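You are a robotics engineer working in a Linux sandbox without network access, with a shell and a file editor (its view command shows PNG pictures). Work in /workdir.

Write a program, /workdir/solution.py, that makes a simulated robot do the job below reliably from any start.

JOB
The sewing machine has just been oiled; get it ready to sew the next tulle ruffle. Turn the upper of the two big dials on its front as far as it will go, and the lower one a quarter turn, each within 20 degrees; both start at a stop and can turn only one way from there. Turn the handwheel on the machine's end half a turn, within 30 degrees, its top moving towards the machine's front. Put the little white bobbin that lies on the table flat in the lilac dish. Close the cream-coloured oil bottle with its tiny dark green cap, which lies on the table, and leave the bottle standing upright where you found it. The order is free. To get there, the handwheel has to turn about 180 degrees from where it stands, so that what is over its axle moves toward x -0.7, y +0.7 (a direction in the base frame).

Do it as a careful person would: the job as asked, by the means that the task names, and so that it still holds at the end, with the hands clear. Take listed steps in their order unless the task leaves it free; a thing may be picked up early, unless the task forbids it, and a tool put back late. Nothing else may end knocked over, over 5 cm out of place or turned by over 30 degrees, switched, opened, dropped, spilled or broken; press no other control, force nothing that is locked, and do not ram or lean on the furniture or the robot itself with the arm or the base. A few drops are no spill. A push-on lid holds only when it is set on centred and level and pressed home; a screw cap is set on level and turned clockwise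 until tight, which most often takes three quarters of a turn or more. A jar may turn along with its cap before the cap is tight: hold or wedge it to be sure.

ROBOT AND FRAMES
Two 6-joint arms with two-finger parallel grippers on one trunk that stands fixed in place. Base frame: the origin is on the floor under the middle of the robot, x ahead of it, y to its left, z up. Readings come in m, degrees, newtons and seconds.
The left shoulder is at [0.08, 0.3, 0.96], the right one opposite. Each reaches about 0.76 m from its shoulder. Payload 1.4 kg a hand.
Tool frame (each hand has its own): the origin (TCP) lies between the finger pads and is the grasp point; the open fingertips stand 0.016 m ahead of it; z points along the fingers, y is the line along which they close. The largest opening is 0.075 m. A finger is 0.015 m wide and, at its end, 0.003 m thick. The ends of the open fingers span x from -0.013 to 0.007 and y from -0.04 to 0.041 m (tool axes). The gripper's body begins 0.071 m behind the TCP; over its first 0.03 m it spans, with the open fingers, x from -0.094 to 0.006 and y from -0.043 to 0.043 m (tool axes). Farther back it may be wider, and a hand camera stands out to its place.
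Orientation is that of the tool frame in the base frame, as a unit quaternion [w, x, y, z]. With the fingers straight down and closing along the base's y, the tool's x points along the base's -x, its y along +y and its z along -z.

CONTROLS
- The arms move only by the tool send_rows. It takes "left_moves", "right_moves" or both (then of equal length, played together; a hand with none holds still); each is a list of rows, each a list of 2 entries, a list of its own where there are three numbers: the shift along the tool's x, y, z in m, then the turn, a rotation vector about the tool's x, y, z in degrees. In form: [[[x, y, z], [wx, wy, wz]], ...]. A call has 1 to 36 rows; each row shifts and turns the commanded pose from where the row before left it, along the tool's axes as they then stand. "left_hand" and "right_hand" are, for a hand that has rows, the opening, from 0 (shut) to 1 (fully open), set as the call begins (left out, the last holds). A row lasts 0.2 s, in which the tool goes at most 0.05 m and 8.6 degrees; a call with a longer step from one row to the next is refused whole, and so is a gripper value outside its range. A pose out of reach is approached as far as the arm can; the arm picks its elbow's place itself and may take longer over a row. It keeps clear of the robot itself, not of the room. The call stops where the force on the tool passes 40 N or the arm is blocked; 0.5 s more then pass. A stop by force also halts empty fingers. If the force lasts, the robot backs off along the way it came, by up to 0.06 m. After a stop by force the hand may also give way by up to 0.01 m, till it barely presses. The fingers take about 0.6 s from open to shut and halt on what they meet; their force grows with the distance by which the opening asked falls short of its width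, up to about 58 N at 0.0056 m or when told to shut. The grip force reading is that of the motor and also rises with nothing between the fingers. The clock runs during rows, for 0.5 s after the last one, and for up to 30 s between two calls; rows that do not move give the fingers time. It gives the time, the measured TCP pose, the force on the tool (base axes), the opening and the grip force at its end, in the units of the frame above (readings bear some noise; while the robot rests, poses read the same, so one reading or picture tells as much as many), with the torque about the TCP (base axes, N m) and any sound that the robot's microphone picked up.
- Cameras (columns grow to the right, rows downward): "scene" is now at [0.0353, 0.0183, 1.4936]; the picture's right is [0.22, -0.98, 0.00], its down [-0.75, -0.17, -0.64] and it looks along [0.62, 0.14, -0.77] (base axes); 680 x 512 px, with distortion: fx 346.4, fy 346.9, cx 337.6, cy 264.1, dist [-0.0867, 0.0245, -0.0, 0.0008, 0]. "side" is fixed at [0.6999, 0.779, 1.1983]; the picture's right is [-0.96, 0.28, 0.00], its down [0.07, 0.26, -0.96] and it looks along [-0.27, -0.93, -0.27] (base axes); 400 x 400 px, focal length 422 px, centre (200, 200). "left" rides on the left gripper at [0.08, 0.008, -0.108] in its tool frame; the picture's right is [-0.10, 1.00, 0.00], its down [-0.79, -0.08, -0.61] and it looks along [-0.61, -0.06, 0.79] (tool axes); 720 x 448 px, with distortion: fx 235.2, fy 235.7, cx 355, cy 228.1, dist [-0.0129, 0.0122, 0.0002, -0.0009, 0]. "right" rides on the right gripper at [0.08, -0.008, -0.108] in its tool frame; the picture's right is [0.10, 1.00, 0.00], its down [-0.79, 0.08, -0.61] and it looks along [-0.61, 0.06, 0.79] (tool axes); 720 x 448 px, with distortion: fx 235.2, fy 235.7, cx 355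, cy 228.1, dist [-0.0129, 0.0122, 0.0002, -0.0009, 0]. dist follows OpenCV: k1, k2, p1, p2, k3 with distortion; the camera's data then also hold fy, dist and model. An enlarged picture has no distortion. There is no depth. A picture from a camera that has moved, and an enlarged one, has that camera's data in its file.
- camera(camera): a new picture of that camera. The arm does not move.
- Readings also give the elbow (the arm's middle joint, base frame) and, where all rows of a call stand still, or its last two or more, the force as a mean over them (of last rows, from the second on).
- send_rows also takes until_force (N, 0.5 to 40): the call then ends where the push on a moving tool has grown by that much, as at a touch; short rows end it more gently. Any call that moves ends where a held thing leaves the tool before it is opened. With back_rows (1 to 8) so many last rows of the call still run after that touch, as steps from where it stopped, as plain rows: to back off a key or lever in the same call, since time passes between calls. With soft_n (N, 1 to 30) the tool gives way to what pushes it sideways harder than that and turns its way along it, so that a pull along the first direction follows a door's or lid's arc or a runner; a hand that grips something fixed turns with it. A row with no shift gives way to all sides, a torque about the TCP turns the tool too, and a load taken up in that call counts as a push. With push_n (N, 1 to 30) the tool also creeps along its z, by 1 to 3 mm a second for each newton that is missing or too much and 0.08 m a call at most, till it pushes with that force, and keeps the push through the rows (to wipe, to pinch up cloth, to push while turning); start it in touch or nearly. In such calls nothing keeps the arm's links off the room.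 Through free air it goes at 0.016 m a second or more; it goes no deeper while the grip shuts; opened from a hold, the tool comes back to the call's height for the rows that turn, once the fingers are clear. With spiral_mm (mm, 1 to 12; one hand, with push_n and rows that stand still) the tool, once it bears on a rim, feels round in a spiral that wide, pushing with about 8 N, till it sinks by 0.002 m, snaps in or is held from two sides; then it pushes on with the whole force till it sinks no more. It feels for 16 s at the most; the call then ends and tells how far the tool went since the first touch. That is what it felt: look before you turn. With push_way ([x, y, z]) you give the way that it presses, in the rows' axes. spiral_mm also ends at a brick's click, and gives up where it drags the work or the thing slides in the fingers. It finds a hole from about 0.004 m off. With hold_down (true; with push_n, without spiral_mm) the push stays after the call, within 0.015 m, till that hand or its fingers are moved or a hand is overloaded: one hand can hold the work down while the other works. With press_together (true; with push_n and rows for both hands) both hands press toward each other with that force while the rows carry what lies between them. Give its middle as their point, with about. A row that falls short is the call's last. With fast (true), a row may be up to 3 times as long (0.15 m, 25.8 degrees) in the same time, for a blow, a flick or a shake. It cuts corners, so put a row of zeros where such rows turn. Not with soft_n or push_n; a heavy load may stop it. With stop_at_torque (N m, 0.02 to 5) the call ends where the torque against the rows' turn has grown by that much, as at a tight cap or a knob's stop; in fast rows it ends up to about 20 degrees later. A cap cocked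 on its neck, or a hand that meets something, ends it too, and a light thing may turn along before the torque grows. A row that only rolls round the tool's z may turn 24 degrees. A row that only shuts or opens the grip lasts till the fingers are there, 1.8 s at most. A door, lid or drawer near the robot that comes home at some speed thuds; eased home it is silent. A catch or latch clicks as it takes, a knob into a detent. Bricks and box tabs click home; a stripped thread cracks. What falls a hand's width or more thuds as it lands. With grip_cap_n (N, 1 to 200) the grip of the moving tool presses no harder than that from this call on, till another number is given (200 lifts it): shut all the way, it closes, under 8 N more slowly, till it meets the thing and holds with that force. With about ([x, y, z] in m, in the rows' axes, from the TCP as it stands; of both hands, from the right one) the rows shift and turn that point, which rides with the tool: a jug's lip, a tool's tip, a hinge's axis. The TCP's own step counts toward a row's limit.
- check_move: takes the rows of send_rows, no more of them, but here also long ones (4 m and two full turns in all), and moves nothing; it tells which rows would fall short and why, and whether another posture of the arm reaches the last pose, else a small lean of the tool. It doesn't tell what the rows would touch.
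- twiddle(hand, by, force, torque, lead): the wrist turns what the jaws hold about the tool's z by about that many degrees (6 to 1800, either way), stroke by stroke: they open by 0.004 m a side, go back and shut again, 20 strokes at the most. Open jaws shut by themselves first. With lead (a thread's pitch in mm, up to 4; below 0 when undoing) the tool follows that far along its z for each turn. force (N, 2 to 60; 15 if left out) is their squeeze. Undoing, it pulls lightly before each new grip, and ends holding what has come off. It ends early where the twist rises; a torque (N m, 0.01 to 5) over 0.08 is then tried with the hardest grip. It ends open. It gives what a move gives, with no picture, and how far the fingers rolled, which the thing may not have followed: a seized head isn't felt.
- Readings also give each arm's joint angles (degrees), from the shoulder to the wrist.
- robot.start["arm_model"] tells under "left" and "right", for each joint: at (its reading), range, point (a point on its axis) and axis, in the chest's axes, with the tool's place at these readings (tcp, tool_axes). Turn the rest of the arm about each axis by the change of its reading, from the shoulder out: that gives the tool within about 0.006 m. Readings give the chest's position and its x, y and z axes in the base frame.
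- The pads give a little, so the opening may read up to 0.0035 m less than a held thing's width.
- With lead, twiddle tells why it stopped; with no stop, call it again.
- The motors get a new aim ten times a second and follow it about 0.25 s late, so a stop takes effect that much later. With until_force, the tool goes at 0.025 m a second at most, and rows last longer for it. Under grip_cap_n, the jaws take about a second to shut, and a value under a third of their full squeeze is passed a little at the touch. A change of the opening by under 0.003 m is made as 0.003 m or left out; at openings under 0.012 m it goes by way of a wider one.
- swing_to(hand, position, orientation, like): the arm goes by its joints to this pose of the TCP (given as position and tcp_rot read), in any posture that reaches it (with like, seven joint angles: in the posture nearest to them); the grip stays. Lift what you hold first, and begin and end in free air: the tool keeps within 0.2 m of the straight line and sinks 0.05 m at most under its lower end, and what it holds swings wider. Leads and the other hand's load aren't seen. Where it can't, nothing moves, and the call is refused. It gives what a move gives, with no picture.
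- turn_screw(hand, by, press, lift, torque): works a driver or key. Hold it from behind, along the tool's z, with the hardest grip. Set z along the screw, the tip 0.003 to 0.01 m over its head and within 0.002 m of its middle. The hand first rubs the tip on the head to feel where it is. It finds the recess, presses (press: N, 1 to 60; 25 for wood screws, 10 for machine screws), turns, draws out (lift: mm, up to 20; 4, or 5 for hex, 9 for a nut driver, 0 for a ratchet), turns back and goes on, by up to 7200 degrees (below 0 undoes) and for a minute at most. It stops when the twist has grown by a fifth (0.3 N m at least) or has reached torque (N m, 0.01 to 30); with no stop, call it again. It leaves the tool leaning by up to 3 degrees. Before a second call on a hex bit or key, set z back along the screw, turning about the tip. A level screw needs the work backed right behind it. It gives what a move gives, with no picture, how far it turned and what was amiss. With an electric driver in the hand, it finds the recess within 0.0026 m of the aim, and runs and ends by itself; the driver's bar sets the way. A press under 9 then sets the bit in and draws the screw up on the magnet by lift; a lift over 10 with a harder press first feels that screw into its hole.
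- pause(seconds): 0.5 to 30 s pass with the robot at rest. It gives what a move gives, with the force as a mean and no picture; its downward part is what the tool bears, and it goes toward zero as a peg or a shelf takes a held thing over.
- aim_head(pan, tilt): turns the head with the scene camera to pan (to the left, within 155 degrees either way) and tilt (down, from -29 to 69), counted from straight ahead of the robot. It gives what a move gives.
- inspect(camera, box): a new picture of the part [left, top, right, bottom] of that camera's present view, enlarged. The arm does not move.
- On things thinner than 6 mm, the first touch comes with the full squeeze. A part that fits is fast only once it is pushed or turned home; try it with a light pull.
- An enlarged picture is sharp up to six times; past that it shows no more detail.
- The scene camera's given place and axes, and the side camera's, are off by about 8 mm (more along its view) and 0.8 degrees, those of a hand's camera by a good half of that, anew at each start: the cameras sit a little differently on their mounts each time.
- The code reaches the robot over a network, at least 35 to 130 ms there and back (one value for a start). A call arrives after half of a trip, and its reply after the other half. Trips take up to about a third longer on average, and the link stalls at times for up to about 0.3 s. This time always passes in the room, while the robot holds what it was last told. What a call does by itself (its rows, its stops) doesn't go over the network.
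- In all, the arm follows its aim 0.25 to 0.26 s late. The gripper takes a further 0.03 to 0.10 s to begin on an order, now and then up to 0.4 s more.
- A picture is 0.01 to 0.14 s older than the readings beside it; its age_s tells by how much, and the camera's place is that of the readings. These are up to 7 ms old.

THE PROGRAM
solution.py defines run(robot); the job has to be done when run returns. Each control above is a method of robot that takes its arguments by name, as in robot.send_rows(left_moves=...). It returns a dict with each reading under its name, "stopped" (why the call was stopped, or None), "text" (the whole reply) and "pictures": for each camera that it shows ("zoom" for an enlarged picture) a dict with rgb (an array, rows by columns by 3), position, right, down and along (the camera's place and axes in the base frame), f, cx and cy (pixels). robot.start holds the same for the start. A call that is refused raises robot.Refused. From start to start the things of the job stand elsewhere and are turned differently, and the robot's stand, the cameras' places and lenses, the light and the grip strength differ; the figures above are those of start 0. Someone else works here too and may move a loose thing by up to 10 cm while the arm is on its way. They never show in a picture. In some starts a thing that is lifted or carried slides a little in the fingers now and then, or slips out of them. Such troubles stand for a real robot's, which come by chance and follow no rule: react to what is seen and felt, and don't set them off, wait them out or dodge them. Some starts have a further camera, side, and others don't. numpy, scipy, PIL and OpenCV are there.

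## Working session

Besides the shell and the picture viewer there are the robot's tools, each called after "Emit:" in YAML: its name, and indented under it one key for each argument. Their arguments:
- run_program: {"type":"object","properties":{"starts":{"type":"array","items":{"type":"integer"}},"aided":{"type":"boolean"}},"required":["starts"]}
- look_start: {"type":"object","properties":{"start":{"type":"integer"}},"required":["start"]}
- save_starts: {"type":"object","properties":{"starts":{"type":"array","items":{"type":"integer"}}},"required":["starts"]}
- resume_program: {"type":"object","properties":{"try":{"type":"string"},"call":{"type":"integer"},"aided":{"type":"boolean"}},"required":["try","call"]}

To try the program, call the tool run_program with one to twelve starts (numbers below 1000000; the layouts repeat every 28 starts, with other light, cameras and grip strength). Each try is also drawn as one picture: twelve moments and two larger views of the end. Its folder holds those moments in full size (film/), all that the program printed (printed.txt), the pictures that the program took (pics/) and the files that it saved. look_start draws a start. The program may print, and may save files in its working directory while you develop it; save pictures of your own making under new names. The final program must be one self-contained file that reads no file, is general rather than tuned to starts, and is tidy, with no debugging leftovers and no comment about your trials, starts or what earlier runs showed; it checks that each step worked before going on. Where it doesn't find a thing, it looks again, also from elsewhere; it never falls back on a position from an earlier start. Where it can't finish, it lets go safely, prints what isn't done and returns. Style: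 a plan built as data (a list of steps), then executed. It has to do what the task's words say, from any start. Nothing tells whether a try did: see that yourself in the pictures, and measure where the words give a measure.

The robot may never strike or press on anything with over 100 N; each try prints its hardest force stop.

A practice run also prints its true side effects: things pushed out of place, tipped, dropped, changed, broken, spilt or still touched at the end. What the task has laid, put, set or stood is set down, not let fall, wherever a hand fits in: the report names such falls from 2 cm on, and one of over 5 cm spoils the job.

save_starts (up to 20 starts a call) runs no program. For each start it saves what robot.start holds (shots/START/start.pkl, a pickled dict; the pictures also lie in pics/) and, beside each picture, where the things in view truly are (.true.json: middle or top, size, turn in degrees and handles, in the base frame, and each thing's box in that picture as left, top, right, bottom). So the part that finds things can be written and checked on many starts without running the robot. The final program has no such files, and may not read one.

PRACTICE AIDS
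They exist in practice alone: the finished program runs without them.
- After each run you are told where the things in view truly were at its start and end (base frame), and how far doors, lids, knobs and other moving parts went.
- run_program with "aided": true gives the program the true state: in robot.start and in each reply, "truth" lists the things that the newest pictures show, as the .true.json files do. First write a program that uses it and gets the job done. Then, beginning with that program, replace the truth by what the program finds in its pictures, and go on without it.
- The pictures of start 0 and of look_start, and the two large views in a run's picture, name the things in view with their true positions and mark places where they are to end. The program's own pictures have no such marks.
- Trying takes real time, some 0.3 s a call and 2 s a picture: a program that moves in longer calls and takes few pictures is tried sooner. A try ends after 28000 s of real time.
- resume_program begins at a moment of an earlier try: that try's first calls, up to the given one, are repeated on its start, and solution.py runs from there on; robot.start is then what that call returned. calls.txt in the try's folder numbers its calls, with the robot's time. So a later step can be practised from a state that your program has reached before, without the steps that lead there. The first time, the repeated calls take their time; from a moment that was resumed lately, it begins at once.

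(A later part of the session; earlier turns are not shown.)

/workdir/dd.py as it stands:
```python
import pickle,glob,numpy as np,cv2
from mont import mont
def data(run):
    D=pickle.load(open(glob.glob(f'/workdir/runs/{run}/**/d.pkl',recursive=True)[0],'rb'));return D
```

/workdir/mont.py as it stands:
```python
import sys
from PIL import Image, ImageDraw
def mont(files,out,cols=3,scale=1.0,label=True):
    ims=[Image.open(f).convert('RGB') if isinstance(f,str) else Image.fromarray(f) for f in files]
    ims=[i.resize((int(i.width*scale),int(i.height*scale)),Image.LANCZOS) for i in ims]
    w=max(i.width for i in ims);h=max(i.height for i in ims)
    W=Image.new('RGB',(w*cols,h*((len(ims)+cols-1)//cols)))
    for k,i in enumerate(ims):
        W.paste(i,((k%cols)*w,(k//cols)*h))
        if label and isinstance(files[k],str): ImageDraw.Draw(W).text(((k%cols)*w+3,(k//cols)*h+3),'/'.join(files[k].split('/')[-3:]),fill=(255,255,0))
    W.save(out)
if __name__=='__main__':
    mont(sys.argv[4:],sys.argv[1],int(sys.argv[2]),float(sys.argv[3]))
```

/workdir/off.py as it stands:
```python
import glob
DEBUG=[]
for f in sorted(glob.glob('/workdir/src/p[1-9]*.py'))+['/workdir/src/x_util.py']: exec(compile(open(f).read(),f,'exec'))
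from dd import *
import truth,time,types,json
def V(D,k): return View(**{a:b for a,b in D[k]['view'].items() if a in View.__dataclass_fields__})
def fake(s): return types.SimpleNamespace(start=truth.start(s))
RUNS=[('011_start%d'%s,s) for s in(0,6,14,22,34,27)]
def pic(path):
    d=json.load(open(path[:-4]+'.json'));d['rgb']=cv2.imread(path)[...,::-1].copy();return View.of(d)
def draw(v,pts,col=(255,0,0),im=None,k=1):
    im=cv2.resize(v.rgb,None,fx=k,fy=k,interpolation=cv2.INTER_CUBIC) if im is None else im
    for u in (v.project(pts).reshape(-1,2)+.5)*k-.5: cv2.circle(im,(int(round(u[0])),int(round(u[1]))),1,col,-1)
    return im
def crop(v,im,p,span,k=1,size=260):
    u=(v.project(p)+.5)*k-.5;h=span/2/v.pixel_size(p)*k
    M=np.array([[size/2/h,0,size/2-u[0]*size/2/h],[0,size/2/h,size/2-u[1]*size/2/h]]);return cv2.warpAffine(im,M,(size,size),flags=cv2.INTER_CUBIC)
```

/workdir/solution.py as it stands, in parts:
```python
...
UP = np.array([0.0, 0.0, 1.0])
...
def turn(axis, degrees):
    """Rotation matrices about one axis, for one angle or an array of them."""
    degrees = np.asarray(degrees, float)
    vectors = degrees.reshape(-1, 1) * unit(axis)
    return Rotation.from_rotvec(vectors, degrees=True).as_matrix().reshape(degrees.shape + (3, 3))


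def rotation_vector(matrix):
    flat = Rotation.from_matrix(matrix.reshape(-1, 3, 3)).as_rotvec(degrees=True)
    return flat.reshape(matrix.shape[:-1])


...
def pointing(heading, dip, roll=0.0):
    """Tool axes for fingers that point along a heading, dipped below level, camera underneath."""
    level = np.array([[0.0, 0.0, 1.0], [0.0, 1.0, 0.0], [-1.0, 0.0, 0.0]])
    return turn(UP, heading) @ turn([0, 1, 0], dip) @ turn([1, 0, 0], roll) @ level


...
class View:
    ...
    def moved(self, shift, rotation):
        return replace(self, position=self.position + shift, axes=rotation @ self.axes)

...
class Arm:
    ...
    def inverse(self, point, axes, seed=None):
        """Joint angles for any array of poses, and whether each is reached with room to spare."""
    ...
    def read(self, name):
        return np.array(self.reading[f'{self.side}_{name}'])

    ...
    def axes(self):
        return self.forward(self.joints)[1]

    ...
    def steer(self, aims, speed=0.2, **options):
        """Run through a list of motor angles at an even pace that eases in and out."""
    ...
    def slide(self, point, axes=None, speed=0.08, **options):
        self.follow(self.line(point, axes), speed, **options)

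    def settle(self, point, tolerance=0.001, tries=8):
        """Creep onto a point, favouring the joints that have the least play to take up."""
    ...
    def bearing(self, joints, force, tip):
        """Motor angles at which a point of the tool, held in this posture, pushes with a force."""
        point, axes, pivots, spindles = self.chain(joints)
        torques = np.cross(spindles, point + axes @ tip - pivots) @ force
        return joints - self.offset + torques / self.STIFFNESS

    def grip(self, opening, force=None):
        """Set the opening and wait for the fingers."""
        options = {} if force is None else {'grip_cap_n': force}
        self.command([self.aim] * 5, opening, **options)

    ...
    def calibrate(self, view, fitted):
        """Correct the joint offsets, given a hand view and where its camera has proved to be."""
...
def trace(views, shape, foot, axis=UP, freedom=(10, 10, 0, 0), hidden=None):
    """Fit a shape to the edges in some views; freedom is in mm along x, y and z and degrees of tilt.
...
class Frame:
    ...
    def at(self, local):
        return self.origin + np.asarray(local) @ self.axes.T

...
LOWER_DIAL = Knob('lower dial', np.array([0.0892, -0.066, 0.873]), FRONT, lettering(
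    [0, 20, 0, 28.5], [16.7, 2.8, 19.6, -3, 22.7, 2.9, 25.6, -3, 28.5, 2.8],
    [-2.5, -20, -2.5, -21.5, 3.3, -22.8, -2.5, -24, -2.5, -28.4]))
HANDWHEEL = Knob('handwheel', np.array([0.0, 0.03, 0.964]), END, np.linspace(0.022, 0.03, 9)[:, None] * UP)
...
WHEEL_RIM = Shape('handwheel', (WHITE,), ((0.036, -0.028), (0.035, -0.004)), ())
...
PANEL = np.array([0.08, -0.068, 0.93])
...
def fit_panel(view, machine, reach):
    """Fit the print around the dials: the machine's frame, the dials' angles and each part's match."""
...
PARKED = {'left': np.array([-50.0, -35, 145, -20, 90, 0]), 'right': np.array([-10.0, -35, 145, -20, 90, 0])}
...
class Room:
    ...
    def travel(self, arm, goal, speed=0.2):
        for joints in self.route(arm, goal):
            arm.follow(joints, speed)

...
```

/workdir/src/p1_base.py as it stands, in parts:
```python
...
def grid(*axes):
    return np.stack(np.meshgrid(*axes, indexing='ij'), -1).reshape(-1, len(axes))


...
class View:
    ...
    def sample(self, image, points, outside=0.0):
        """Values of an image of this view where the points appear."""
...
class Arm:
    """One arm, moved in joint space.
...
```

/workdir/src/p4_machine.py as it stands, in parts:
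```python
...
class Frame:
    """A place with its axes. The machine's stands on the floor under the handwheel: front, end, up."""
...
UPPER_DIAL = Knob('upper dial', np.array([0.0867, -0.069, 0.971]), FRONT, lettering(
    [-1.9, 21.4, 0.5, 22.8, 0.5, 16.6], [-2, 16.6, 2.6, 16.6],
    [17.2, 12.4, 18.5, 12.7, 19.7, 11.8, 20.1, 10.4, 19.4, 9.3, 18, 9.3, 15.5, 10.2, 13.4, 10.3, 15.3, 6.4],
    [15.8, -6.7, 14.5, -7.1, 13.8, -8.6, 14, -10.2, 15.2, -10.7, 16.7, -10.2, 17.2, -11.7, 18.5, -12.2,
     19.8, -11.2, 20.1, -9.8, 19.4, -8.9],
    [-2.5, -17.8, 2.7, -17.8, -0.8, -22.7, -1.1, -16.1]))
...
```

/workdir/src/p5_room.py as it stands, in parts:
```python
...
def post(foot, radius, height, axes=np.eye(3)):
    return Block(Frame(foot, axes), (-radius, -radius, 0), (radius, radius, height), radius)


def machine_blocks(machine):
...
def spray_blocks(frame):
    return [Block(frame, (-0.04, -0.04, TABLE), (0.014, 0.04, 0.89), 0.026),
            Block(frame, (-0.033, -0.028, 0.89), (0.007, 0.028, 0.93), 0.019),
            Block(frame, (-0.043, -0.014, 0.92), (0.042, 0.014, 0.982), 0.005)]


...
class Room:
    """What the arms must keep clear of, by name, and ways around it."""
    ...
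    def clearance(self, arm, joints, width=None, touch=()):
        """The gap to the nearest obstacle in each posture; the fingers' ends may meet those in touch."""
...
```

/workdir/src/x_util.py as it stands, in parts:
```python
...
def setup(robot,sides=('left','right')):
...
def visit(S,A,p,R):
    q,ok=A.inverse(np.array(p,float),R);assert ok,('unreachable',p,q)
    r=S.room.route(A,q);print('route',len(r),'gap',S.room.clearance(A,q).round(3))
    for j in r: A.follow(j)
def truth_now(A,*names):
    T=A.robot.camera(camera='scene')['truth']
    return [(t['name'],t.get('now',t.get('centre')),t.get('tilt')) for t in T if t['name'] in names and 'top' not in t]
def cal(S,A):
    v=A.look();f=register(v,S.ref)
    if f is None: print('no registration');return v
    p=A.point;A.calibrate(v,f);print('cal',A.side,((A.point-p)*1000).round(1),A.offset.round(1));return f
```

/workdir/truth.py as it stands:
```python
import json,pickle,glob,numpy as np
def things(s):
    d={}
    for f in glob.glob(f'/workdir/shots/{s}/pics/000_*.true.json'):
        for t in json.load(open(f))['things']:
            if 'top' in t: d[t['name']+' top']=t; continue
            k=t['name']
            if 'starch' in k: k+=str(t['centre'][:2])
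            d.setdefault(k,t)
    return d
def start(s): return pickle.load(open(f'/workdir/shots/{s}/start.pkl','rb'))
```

Emit:
run_program:
  starts: [5]
  aided: true

```text
start 5: the program ran to its end; ended at 63 s after 44 calls; force stops 0; side effects: none; picture: runs/014_start5/film.png
truly, at the start (base frame, m): stitch length dial middle [0.666, 0.138, 0.971], turned to 0.0 degrees (shut 0.0, open 180.0); stitch pattern dial middle [0.664, 0.137, 0.873], turned to 0.0 degrees (shut 0.0, open 180.0); handwheel middle [0.663, 0.024, 0.964], turned to 0.0 degrees (shut 0.0, open 360.0); wound bobbin middle [0.322, 0.037, 0.756], turned -128.0 degrees; lilac dish top [0.238, 0.144, 0.754], turned 122.0 degrees; machine oil bottle middle [0.396, -0.091, 0.818], turned 149.0 degrees; starch spray bottle middle [0.521, -0.136, 0.865], turned 173.0 degrees; gathered tulle ruffle middle [0.575, 0.373, 0.78], its own corners [[0.48, 0.344, 0.751], [0.609, 0.463, 0.786], [0.616, 0.47, 0.812], [0.499, 0.363, 0.816]], 44% lying open; starch spray trigger middle [0.524, -0.115, 0.94], turned to -0.0 degrees (shut 0.0, open 22.0); lilac dish middle [0.238, 0.144, 0.761], turned 122.0 degrees; starch spray bottle middle [0.603, -0.134, 0.865], turned 177.0 degrees; starch spray trigger middle [0.604, -0.112, 0.94], turned to -0.0 degrees (shut 0.0, open 22.0); flowered saucer middle [0.533, 0.064, 0.764], turned -135.0 degrees; oil bottle cap middle [0.559, -0.049, 0.757], turned -135.0 degrees; power switch middle [0.64, 0.063, 0.861], turned to 14.0 degrees (shut -14.0, open 14.0); bobbin winder middle [0.676, 0.085, 1.029], slid to 0.0 (shut 0.0, open 0.008)
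truly, at the end (base frame, m): stitch length dial middle [0.666, 0.138, 0.971], turned to 0.0 degrees (shut 0.0, open 180.0); stitch pattern dial middle [0.664, 0.137, 0.873], turned to 0.0 degrees (shut 0.0, open 180.0); handwheel middle [0.663, 0.024, 0.964], turned to 146.0 degrees (shut 0.0, open 360.0); wound bobbin middle [0.322, 0.037, 0.756], turned -128.0 degrees; lilac dish top [0.238, 0.144, 0.754], turned 122.0 degrees; machine oil bottle middle [0.396, -0.091, 0.818], turned 149.0 degrees; starch spray trigger middle [0.524, -0.115, 0.94], turned to -0.0 degrees (shut 0.0, open 22.0); starch spray bottle middle [0.521, -0.136, 0.865], turned 173.0 degrees; starch spray trigger middle [0.604, -0.112, 0.94], turned to -0.0 degrees (shut 0.0, open 22.0); tulle roll middle [0.509, -0.707, 1.22], turned -135.0 degrees; starch spray bottle middle [0.603, -0.134, 0.865], turned 177.0 degrees; gathered tulle ruffle middle [0.575, 0.373, 0.78], its own corners [[0.48, 0.344, 0.751], [0.609, 0.463, 0.786], [0.616, 0.47, 0.812], [0.499, 0.363, 0.816]], 44% lying open
truly, parts that move: stitch length dial turns from 0 (shut) to 180 (open) degrees: 0 at the start, 0 to 0 on the way, 0 at the end; stitch pattern dial turns from 0 (shut) to 180 (open) degrees: 0 at the start, 0 to 0 on the way, 0 at the end; handwheel turns from 0 (shut) to 360 (open) degrees: 0 at the start, -5.2 to 146 on the way, 146 at the end; starch spray trigger turns from 0 (shut) to 22 (open) degrees: -0 at the start, -0 to -0 on the way, -0 at the end; starch spray trigger turns from 0 (shut) to 22 (open) degrees: -0 at the start, -0 to -0 on the way, -0 at the end; power switch turns from -14 (shut) to 14 (open) degrees: 14 at the start, 14 to 14 on the way, 14 at the end; bobbin winder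 slides from 0 (shut) to 8 (open) mm: 0 at the start, 0 to 0 on the way, 0 at the end; winder shaft turns from 0 (shut) to 360 (open) degrees: -0 at the start, -0 to -0 on the way, 0 at the end
right mount [6.2 2.1 3.5]
machine [0.6837 0.0369 0.    ] [  0. 359.] [0.9746 0.971  0.9649]
2 sprays {'saucer': array([0.538 , 0.0639, 0.75  ]), 'dish': array([0.2403, 0.1427, 0.75  ]), 'oil bottle': array([ 0.4027, -0.0936,  0.75  ])}
route 1 gap 0.088
cal right [0.9 1.6 5.6] [ 0.8 -0.4 -0.1 -0.4  2.6  1.4]
[20  0  0] 0.022982645915362344 [ 33.016   45.4954  90.9112 -46.4153 103.0222   0.0034] 417
route 1 gap 0.019
wheel [-6.7 -3.8  2.8] 0.7666666666666667
mark (np.float64(0.0), np.float32(0.973178))
0.008 a 3 r 25.1 h 8.3 [-5.2 -3.3  0.6] [-0.   0.7 -0.6  0.5 -0.3 -0.3]
0.004 a -0 r 24.5 h 4.6 [-5.2 -3.   0.7] [ 0.1  0.6 -0.6  0.5 -0.1 -0.3]
0 a -1 r 25.1 h 0.2 [-5.2 -3.1  1.1] [ 0.2  0.6 -0.4  0.4  0.3 -0.3]
-0.004 a -5 r 25.0 h -0.5 [-9.1 -5.3  0.2] [ 0.2  1.1 -1.   0.1 -0.5 -0.3]
press a -2 r 26.1 h -1.1 [-3.  -4.6 -0.2] [ 1.2  0.2 -0.4 -2.5 -3.8  0.7]
T0 a -1 r 26.1 h -1.1 [-1.  -4.5  0.5] [ 1.7  0.1 -0.2 -2.5 -3.1  0.7]
T1 a 3 r 26.0 h -1.4 [-1.1 -4.6  1.1] [ 2.   0.2 -0.2 -1.9 -4.3  1. ]
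T2 a 7 r 26.1 h -1.4 [-3.4 -7.5  1.8] [ 2.4  0.4 -0.1 -1.2 -5.1  1.1]
T3 a 10 r 26.1 h -1.7 [-2.2 -7.8  0.4] [ 2.8  0.5  0.3 -0.4 -5.9  1.5]
[('handwheel', 0.5, None)]
T4 a 16 r 26.5 h -1.6 [-1.6 -7.7  2.5] [ 3.1  0.9  0.2  0.8 -6.7  1.7]
T4 a 20 r 26.5 h -1.8 [ 0.2 -6.3  2.9] [ 3.   1.1  0.4  1.3 -6.3  1.8]
T5 a 32 r 26.5 h -1.9 [-4.5 -8.2  3.4] [ 3.   1.5  0.3  2.5 -7.1  2. ]
T5 a 47 r 26.7 h -1.7 [-4.7 -7.2  5.5] [ 2.6  2.   0.4  3.3 -6.2  1.8]
[('handwheel', 45.2, None)]
T5 a 107 r 37.3 h -0.7 [-5.2 -5.6  3.3] [ 1.4  1.9  0.1  0.8 -4.   1.3]
T5 a 152 r 48.9 h 1.5 [-1.2 -0.4  1.7] [-0.1  0.7  0.5 -0.4  0.1  0. ]
T5 a -156 r 19.8 h 2.7 [-7.3 -4.9  2.4] [-0.2  0.6 -0.6 -0.5  0.1 -0.2]
[('handwheel', 146.0, None)]
```

```bash
cd /workdir && cat > e8.py <<'E'
def drag(S,A,K,R,r,a0,a1,N,tip,name):
    M=S.M;c=M.at(K.centre);n=M.axes@K.axis
    spot=lambda a,h=0:c+r*(turn(n,a)@UP)+np.multiply.outer(h,n)
    A.slide(spot(a0,.012)-R@tip,R);A.settle(spot(a0,.012)-R@tip,.0015)
    def state():
        d=A.point+A.axes@tip-c;return np.degrees(np.arctan2(d@np.cross(n,UP),d@UP)),np.linalg.norm(d-(d@n)*n),d@n
    def rec(t):
        a,rr,h=state();print(t,'a %.0f r %.1f h %.1f'%(a,rr*1e3,h*1e3),A.read('wrist_force'),(A.aim-A.motors).round(1),truth_now(A,name)[:1])
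    A.slide(spot(a0,-.002)-R@tip,R,speed=.02);rec('touch')
    def press(a,N):
        q,_=A.inverse(spot(a,h0)-R@tip,R,A.joints);A.steer([A.bearing(q,-N*n,tip)],.04)
    h0=state()[2];press(a0,N);rec('press');h0=state()[2]
    for a in range(a0+20,a1+1,20): press(a-10,N);press(a,N);rec(a)
    a=state()[0];press(a,0);A.slide(spot(a,.03)-R@tip,R)
def run(robot):
    S=setup(robot);A=S.R;M=S.M;room=S.room
    visit(S,A,M.at([.15,.2,1.0]),pointing(20,60));cal(S,A)
    K=HANDWHEEL;c=M.at(K.centre);n=M.axes@K.axis;tip=np.array([.001,0,.014]);R=pointing(20,0,0)
    visit(S,A,c+.035*n+.02*UP-R@tip,R);A.grip(0)
    v=A.look(c,.13);f,_,qq=trace([v],WHEEL_RIM,c,n,(6,6,6,0));print('wheel',((f-c)*1000).round(1),qq)
    A.calibrate(v,v.moved(c-f,np.eye(3)))
    drag(S,A,K,R,.023,0,200,13,tip,'handwheel');room.travel(A,PARKED['right'])
    A=S.L;visit(S,A,M.at([.3,.05,.95]),pointing(-20,60));cal(S,A)
    K=LOWER_DIAL;c=M.at(K.centre);n=M.axes@K.axis;R=pointing(-45,15,0);tip=np.array([.001,0,.016])
    def look():
        v=A.look(M.at(PANEL),.2);F,a,q=fit_panel(v,M,.015);rot=M.axes@F.axes.T;p=A.point
        A.calibrate(v,replace(v,position=M.origin+rot@(v.position-F.origin),axes=rot@v.axes));print('panel',a,q.round(2),((A.point-p)*1000).round(1))
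    visit(S,A,c+.06*n+.06*UP,R);look();A.grip(.02)
    A.slide(c+.03*n-R@tip,R);look()
    A.settle(c+.012*n-R@tip,.001);A.slide(c+.000*n-R@tip,R,speed=.02);print(((A.point+A.axes@tip-c)@M.axes*1000).round(1),A.read('wrist_force'))
    A.grip(0,40);print('w',A.width,((A.point+A.axes@tip-c)@M.axes*1000).round(1))
    p0,R0=A.point,A.axes
    for a in(15,30,45,60):
        Q=turn(n,a);A.slide(c+Q@(p0-c),Q@R0,speed=.05);print(a,(rotation_vector(A.axes@R0.T)@n).round(1),A.width,A.read('wrist_torque'),truth_now(A,'stitch pattern dial'))
    A.grip(.02);A.slide(A.point+.04*n);look();room.travel(A,PARKED['left'])
E
cat src/p[1-5]*.py src/x_util.py e8.py > solution.py
```

```text
(no output)
```

Emit:
run_program:
  starts: [5]
  aided: true

```text
start 5: the program ran to its end; ended at 114 s after 83 calls; force stops 0; side effects: none; picture: runs/015_start5/film.png
truly, at the start (base frame, m): stitch length dial middle [0.666, 0.138, 0.971], turned to 0.0 degrees (shut 0.0, open 180.0); stitch pattern dial middle [0.664, 0.137, 0.873], turned to 0.0 degrees (shut 0.0, open 180.0); handwheel middle [0.663, 0.024, 0.964], turned to 0.0 degrees (shut 0.0, open 360.0); wound bobbin middle [0.322, 0.037, 0.756], turned -128.0 degrees; lilac dish top [0.238, 0.144, 0.754], turned 122.0 degrees; machine oil bottle middle [0.396, -0.091, 0.818], turned 149.0 degrees; starch spray bottle middle [0.521, -0.136, 0.865], turned 173.0 degrees; gathered tulle ruffle middle [0.575, 0.373, 0.78], its own corners [[0.48, 0.344, 0.751], [0.609, 0.463, 0.786], [0.616, 0.47, 0.812], [0.499, 0.363, 0.816]], 44% lying open; starch spray trigger middle [0.524, -0.115, 0.94], turned to -0.0 degrees (shut 0.0, open 22.0); lilac dish middle [0.238, 0.144, 0.761], turned 122.0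 degrees; starch spray bottle middle [0.603, -0.134, 0.865], turned 177.0 degrees; starch spray trigger middle [0.604, -0.112, 0.94], turned to -0.0 degrees (shut 0.0, open 22.0); flowered saucer middle [0.533, 0.064, 0.764], turned -135.0 degrees; oil bottle cap middle [0.559, -0.049, 0.757], turned -135.0 degrees; power switch middle [0.64, 0.063, 0.861], turned to 14.0 degrees (shut -14.0, open 14.0); bobbin winder middle [0.676, 0.085, 1.029], slid to 0.0 (shut 0.0, open 0.008)
truly, at the end (base frame, m): stitch length dial middle [0.666, 0.138, 0.971], turned to 0.0 degrees (shut 0.0, open 180.0); stitch pattern dial middle [0.664, 0.137, 0.873], turned to 1.1 degrees (shut 0.0, open 180.0); handwheel middle [0.663, 0.024, 0.964], turned to -65.7 degrees (shut 0.0, open 360.0); wound bobbin middle [0.322, 0.037, 0.756], turned -128.0 degrees; lilac dish top [0.238, 0.144, 0.754], turned 122.0 degrees; machine oil bottle middle [0.396, -0.091, 0.818], turned 149.0 degrees; starch spray trigger middle [0.524, -0.115, 0.94], turned to -0.0 degrees (shut 0.0, open 22.0); starch spray bottle middle [0.521, -0.136, 0.865], turned 173.0 degrees; starch spray trigger middle [0.604, -0.112, 0.94], turned to -0.0 degrees (shut 0.0, open 22.0); tulle roll middle [0.509, -0.707, 1.22], turned -135.0 degrees; starch spray bottle middle [0.603, -0.134, 0.865], turned 177.0 degrees; gathered tulle ruffle middle [0.575, 0.373, 0.78], its own corners [[0.48, 0.344, 0.751], [0.609, 0.463, 0.786], [0.616, 0.47, 0.812], [0.499, 0.363, 0.816]], 44% lying open
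truly, parts that move: stitch length dial turns from 0 (shut) to 180 (open) degrees: 0 at the start, 0 to 0 on the way, 0 at the end; stitch pattern dial turns from 0 (shut) to 180 (open) degrees: 0 at the start, 0 to 1.1 on the way, 1.1 at the end; handwheel turns from 0 (shut) to 360 (open) degrees: 0 at the start, -65.7 to 24.4 on the way, -65.7 at the end; starch spray trigger turns from 0 (shut) to 22 (open) degrees: -0 at the start, -0 to -0 on the way, -0 at the end; starch spray trigger turns from 0 (shut) to 22 (open) degrees: -0 at the start, -0 to -0 on the way, -0 at the end; power switch turns from -14 (shut) to 14 (open) degrees: 14 at the start, 14 to 14 on the way, 14 at the end; bobbin winder slides from 0 (shut) to 8 (open) mm: 0 at the start, 0 to 0 on the way, 0 at the end; winder shaft turns from 0 (shut) to 360 (open) degrees: -0 at the start, -0 to -0 on the way, 0 at the end
left mount [ 1.7 -0.1 -2.8]
right mount [5.9 1.3 3.8]
machine [ 0.6842  0.0371 -0.    ] [0. 0.] [0.9746 1.     0.9649]
2 sprays {'saucer': array([0.5379, 0.064 , 0.75  ]), 'dish': array([0.2402, 0.1429, 0.75  ]), 'oil bottle': array([ 0.4041, -0.094 ,  0.75  ])}
route 1 gap 0.088
cal right [0.2 2.1 5.7] [ 1.  -0.5 -0.1 -0.3  2.7  1.6]
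route 1 gap 0.008
wheel [-6.5 -3.   3.1] 0.8
touch a -5 r 23.8 h 0.4 [-7.9 -5.3  0.4] [ 0.3  1.  -0.7 -0.1  0.  -0.2] [('handwheel', -1.4, None)]
press a 2 r 25.1 h -0.8 [-4.6 -6.7  0.2] [ 2.   0.2 -1.2 -3.2 -5.4  1.3] [('handwheel', -1.3, None)]
20 a 4 r 25.9 h -0.9 [ 1.4 -4.8 -0.2] [ 2.5  0.2 -0.8 -3.4 -5.1  1.3] [('handwheel', -0.4, None)]
40 a 11 r 26.4 h -0.9 [-1.7 -6.5  1.3] [ 2.7  0.3 -0.5 -3.5 -5.2  1.3] [('handwheel', 7.9, None)]
60 a 19 r 27.2 h -0.8 [-2.8 -8.   2.2] [ 2.7  0.7 -0.3 -3.7 -5.4  1.4] [('handwheel', 18.6, None)]
80 a 24 r 27.4 h -0.7 [-2.9 -8.2  2.8] [ 2.8  0.9 -0.6 -2.5 -5.4  1.4] [('handwheel', 23.9, None)]
100 a 24 r 26.7 h -0.7 [-6.4 -8.4  3.4] [ 2.6  1.3 -0.6 -2.2 -5.9  1.6] [('handwheel', 24.3, None)]
120 a 25 r 26.4 h -0.7 [-11.6 -12.4   5. ] [ 2.3  2.  -0.9 -1.9 -6.3  1.6] [('handwheel', 24.4, None)]
140 a 24 r 25.7 h -1.0 [-17.  -13.9   3.9] [ 1.8  2.5 -1.3 -1.5 -6.9  1.6] [('handwheel', 24.4, None)]
160 a 19 r 24.6 h -0.9 [-19.5 -12.8   5.5] [ 1.4  2.7 -1.8 -0.4 -7.6  1.7] [('handwheel', 17.3, None)]
180 a 0 r 21.6 h -0.8 [-18.7 -12.9   3.4] [ 1.5  2.5 -2.2  0.7 -7.1  1.7] [('handwheel', -8.4, None)]
200 a -23 r 18.0 h -0.8 [-19.8 -12.5   3. ] [ 1.5  1.9 -2.3  1.2 -7.3  1.7] [('handwheel', -35.9, None)]
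route 1 gap 0.138
cal left [ 1.2  8.1 -2.7] [-1.4  2.7 -3.5  4.1 -0.1  1.3]
route 1 gap 0.018
panel [0. 0.] [0.85 1.   0.98] [ 8.4 -7.9 -3.4]
panel [  1. 354.] [0.47 0.64 0.46] [ 8.2 -9.9 -1.8]
[ 0.7  1.  -4.2] [ 1.1  0.2 -2.8]
w 0.0 [ 0.1  0.6 -3.6]
15 14.4 0.0 [ 0.04 -0.08  0.05] [('stitch pattern dial', 0.0, None)]
30 29.8 0.0 [0.05 0.04 0.02] [('stitch pattern dial', 0.0, None)]
45 44.7 0.0 [0.08 0.01 0.  ] [('stitch pattern dial', 0.0, None)]
60 59.9 0.0 [-0.01  0.03  0.  ] [('stitch pattern dial', 0.0, None)]
panel [56.  0.] [0.42 0.67 1.  ] [-6.  -3.2 22.3]
```

```bash
cd /workdir && cat $(ls -d runs/* | tail -1)/printed.txt | grep -v '^truly' | cut -c1-200
```

```text
left mount [ 1.7 -0.1 -2.8]
right mount [5.9 1.3 3.8]
machine [ 0.6842  0.0371 -0.    ] [0. 0.] [0.9746 1.     0.9649]
2 sprays {'saucer': array([0.5379, 0.064 , 0.75  ]), 'dish': array([0.2402, 0.1429, 0.75  ]), 'oil bottle': array([ 0.4041, -0.094 ,  0.75  ])}
route 1 gap 0.088
cal right [0.2 2.1 5.7] [ 1.  -0.5 -0.1 -0.3  2.7  1.6]
route 1 gap 0.008
wheel [-6.5 -3.   3.1] 0.8
touch a -5 r 23.8 h 0.4 [-7.9 -5.3  0.4] [ 0.3  1.  -0.7 -0.1  0.  -0.2] [('handwheel', -1.4, None)]
press a 2 r 25.1 h -0.8 [-4.6 -6.7  0.2] [ 2.   0.2 -1.2 -3.2 -5.4  1.3] [('handwheel', -1.3, None)]
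20 a 4 r 25.9 h -0.9 [ 1.4 -4.8 -0.2] [ 2.5  0.2 -0.8 -3.4 -5.1  1.3] [('handwheel', -0.4, None)]
40 a 11 r 26.4 h -0.9 [-1.7 -6.5  1.3] [ 2.7  0.3 -0.5 -3.5 -5.2  1.3] [('handwheel', 7.9, None)]
60 a 19 r 27.2 h -0.8 [-2.8 -8.   2.2] [ 2.7  0.7 -0.3 -3.7 -5.4  1.4] [('handwheel', 18.6, None)]
80 a 24 r 27.4 h -0.7 [-2.9 -8.2  2.8] [ 2.8  0.9 -0.6 -2.5 -5.4  1.4] [('handwheel', 23.9, None)]
100 a 24 r 26.7 h -0.7 [-6.4 -8.4  3.4] [ 2.6  1.3 -0.6 -2.2 -5.9  1.6] [('handwheel', 24.3, None)]
120 a 25 r 26.4 h -0.7 [-11.6 -12.4   5. ] [ 2.3  2.  -0.9 -1.9 -6.3  1.6] [('handwheel', 24.4, None)]
140 a 24 r 25.7 h -1.0 [-17.  -13.9   3.9] [ 1.8  2.5 -1.3 -1.5 -6.9  1.6] [('handwheel', 24.4, None)]
160 a 19 r 24.6 h -0.9 [-19.5 -12.8   5.5] [ 1.4  2.7 -1.8 -0.4 -7.6  1.7] [('handwheel', 17.3, None)]
180 a 0 r 21.6 h -0.8 [-18.7 -12.9   3.4] [ 1.5  2.5 -2.2  0.7 -7.1  1.7] [('handwheel', -8.4, None)]
200 a -23 r 18.0 h -0.8 [-19.8 -12.5   3. ] [ 1.5  1.9 -2.3  1.2 -7.3  1.7] [('handwheel', -35.9, None)]
route 1 gap 0.138
cal left [ 1.2  8.1 -2.7] [-1.4  2.7 -3.5  4.1 -0.1  1.3]
route 1 gap 0.018
panel [0. 0.] [0.85 1.   0.98] [ 8.4 -7.9 -3.4]
panel [  1. 354.] [0.47 0.64 0.46] [ 8.2 -9.9 -1.8]
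[ 0.7  1.  -4.2] [ 1.1  0.2 -2.8]
w 0.0 [ 0.1  0.6 -3.6]
15 14.4 0.0 [ 0.04 -0.08  0.05] [('stitch pattern dial', 0.0, None)]
30 29.8 0.0 [0.05 0.04 0.02] [('stitch pattern dial', 0.0, None)]
45 44.7 0.0 [0.08 0.01 0.  ] [('stitch pattern dial', 0.0, None)]
60 59.9 0.0 [-0.01  0.03  0.  ] [('stitch pattern dial', 0.0, None)]
panel [56.  0.] [0.42 0.67 1.  ] [-6.  -3.2 22.3]
```

```bash
cd /workdir && ls runs/015_start5/pics/*.png | xargs -n1 basename | tr '\n' ' '; python3 mont.py pics/m.png 3 0.8 $(ls runs/015_start5/pics/*zoom.png | tail -4) $(ls runs/015_start5/pics/*left.png | tail -1) runs/015_start5/film/$(ls runs/015_start5/film | sed -n 10p)
```

```text
000_left.png 000_right.png 000_scene.png 000_side.png 005_zoom.png 010_zoom.png 012_scene.png 013_zoom.png 014_zoom.png 015_zoom.png 016_zoom.png 017_zoom.png 020_right.png 024_zoom.png 028_scene.png 030_scene.png 033_scene.png 036_scene.png 039_scene.png 042_scene.png 045_scene.png 048_scene.png 051_scene.png 054_scene.png 057_scene.png 060_scene.png 068_left.png 070_zoom.png 074_zoom.png 082_scene.png 084_scene.png 086_scene.png 088_scene.png 091_zoom.png 
```

View /workdir/pics/m.png

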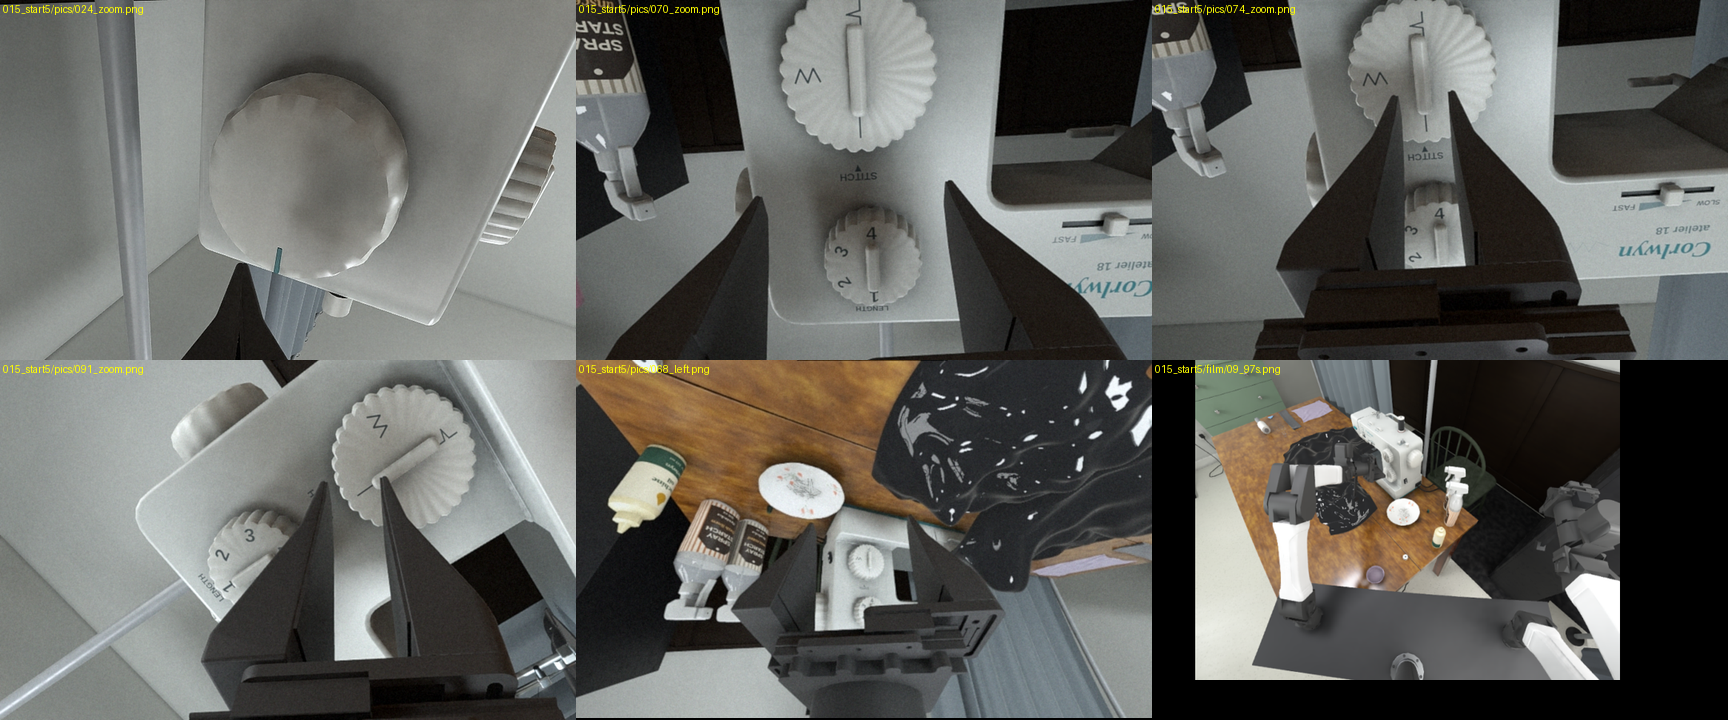

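```bash
cd /workdir && cat >> off.py <<'E'
def tworld(s,cloth=True):
    T=truth.things(s);M=Frame(np.array(T['handwheel']['pivot'])*[1,1,0],turn(UP,135));room=Room();B=room.blocks;B.update(machine_blocks(M))
    B['sprays']=spray_blocks(Frame(M.at([-.069,.168,0]),turn(UP,87)))+spray_blocks(Frame(M.at([-.013,.228,0]),turn(UP,83)))
    f=lambda n:np.array(T[n]['centre'])*[1,1,0]+[0,0,.75]
    B['saucer']=[post(M.at([.12,.078,.75]),.074,.028)];B['dish']=[post(f('lilac dish'),.034,.021)];B['oil bottle']=[post(f('machine oil bottle'),.022,.112),post(f('machine oil bottle'),.011,.137)]
    if cloth: B['cloth']=[post(M.at([.3,-.17,.75]),.16,.035),post(M.at([.3,-.19,.75]),.09,.1)]
    return M,room,f
E
cat > t15.py <<'E'
from off import *
for s in(0,26):
  for cloth in(True,False):
    M,room,f=tworld(s,cloth);A=Arm(fake(s),'left');rolls=np.arange(-120,121,10)
    for K,tip,w in((LOWER_DIAL,[.001,0,.016],.02),(UPPER_DIAL,[.001,0,.006],.07))[:2 if cloth else 1]:
        print(s,K.name,'cloth',cloth,'rolls -120..120')
        for h,d in((0,0),(0,10),(0,20),(0,30),(10,10),(10,20),(20,10),(20,20),(-10,10)):
            R=np.array([pointing(-45+h,d,r) for r in rolls]);q,ok=A.inverse(M.at(K.centre)-R@tip,R);g=room.clearance(A,q,w,(K.name,))
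            print('  h%3d d%3d '%(h,d)+''.join('.' if not o else str(int(min(max(x*1000/3,0),9))) for o,x in zip(ok,g)))
E
python3 t15.py; cat > t16.py <<'E'
from off import *
ims=[]
for run,s in RUNS[:5:2]:
    D=data(run);v=V(D,'scene');M,room,f=tworld(s)
    g=grid(np.arange(.55,0,-.001),np.arange(-.5,.1,.001));P=M.at(np.c_[g,0*g[:,0]+.76]);im=v.sample(v.rgb,P).reshape(550,-1,3).astype(np.uint8).copy()
    for z in range(0,550,50): im[z,::3]=(255,255,0)
    for y in range(0,600,50): im[::3,y]=(255,255,0)
    ims.append(im)
mont(ims,'pics/m.png',3,.9)
E
python3 t16.py
```

```text
0 lower dial cloth True rolls -120..120
  h  0 d  0 .......40000000000000377.
  h  0 d 10 ........642112000001666..
  h  0 d 20 .............1000045555..
  h  0 d 30 ..................5544...
  h 10 d 10 342356666621124100016666.
  h 10 d 20 53455555556666410146555..
  h 20 d 10 .75565555553124652136666.
  h 20 d 20 665555555555566665666555.
  h-10 d 10 .............0000001666..
0 upper dial cloth True rolls -120..120
  h  0 d  0 ..........33333333333333.
  h  0 d 10 .............2221111111..
  h  0 d 20 ..................00000..
  h  0 d 30 .........................
  h 10 d 10 211100000000112233221100.
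  h 10 d 20 0...............2100000..
  h 20 d 10 .21100000000000012332100.
  h 20 d 20 10000..........123210000.
  h-10 d 10 ................0000011..
0 lower dial cloth False rolls -120..120
  h  0 d  0 .......77765567777777777.
  h  0 d 10 ........677777776666666..
  h  0 d 20 .............7666655555..
  h  0 d 30 ..................5544...
  h 10 d 10 666666666666666777766666.
  h 10 d 20 66555555556666777666555..
  h 20 d 10 .76665555555556666776666.
  h 20 d 20 665555555555566677666555.
  h-10 d 10 .............6666666666..
26 lower dial cloth True rolls -120..120
  h  0 d  0 .00001440000000000.......
  h  0 d 10 00236666643222000000566..
  h  0 d 20 32455556666761000045555..
  h  0 d 30 4444455533334312455544...
  h 10 d 10 342356666632224200015666.
  h 10 d 20 53455555556666510046555..
  h 20 d 10 .75565555554224662126666.
  h 20 d 20 665555555555566665666555.
  h-10 d 10 00356677743200000001566..
26 upper dial cloth True rolls -120..120
  h  0 d  0 .33333333333333333333333.
  h  0 d 10 11111111122232221111111..
  h  0 d 20 00000000011232110000000..
  h  0 d 30 0000000000123210000000...
  h 10 d 10 211100000000112233221100.
  h 10 d 20 00000000000012232100000..
  h 20 d 10 .21100000000000012332100.
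  h 20 d 20 100000000000000123210000.
  h-10 d 10 00011223322110000000011..
26 lower dial cloth False rolls -120..120
  h  0 d  0 .77777777765567777.......
  h  0 d 10 66666666677777776666666..
  h  0 d 20 55555556666777666655555..
  h  0 d 30 5444455533334333455544...
  h 10 d 10 666666666666666777766666.
  h 10 d 20 66555555556666777666555..
  h 20 d 10 .76665555555556666776666.
  h 20 d 20 665555555555566677666555.
  h-10 d 10 66666677776666666666666..
```

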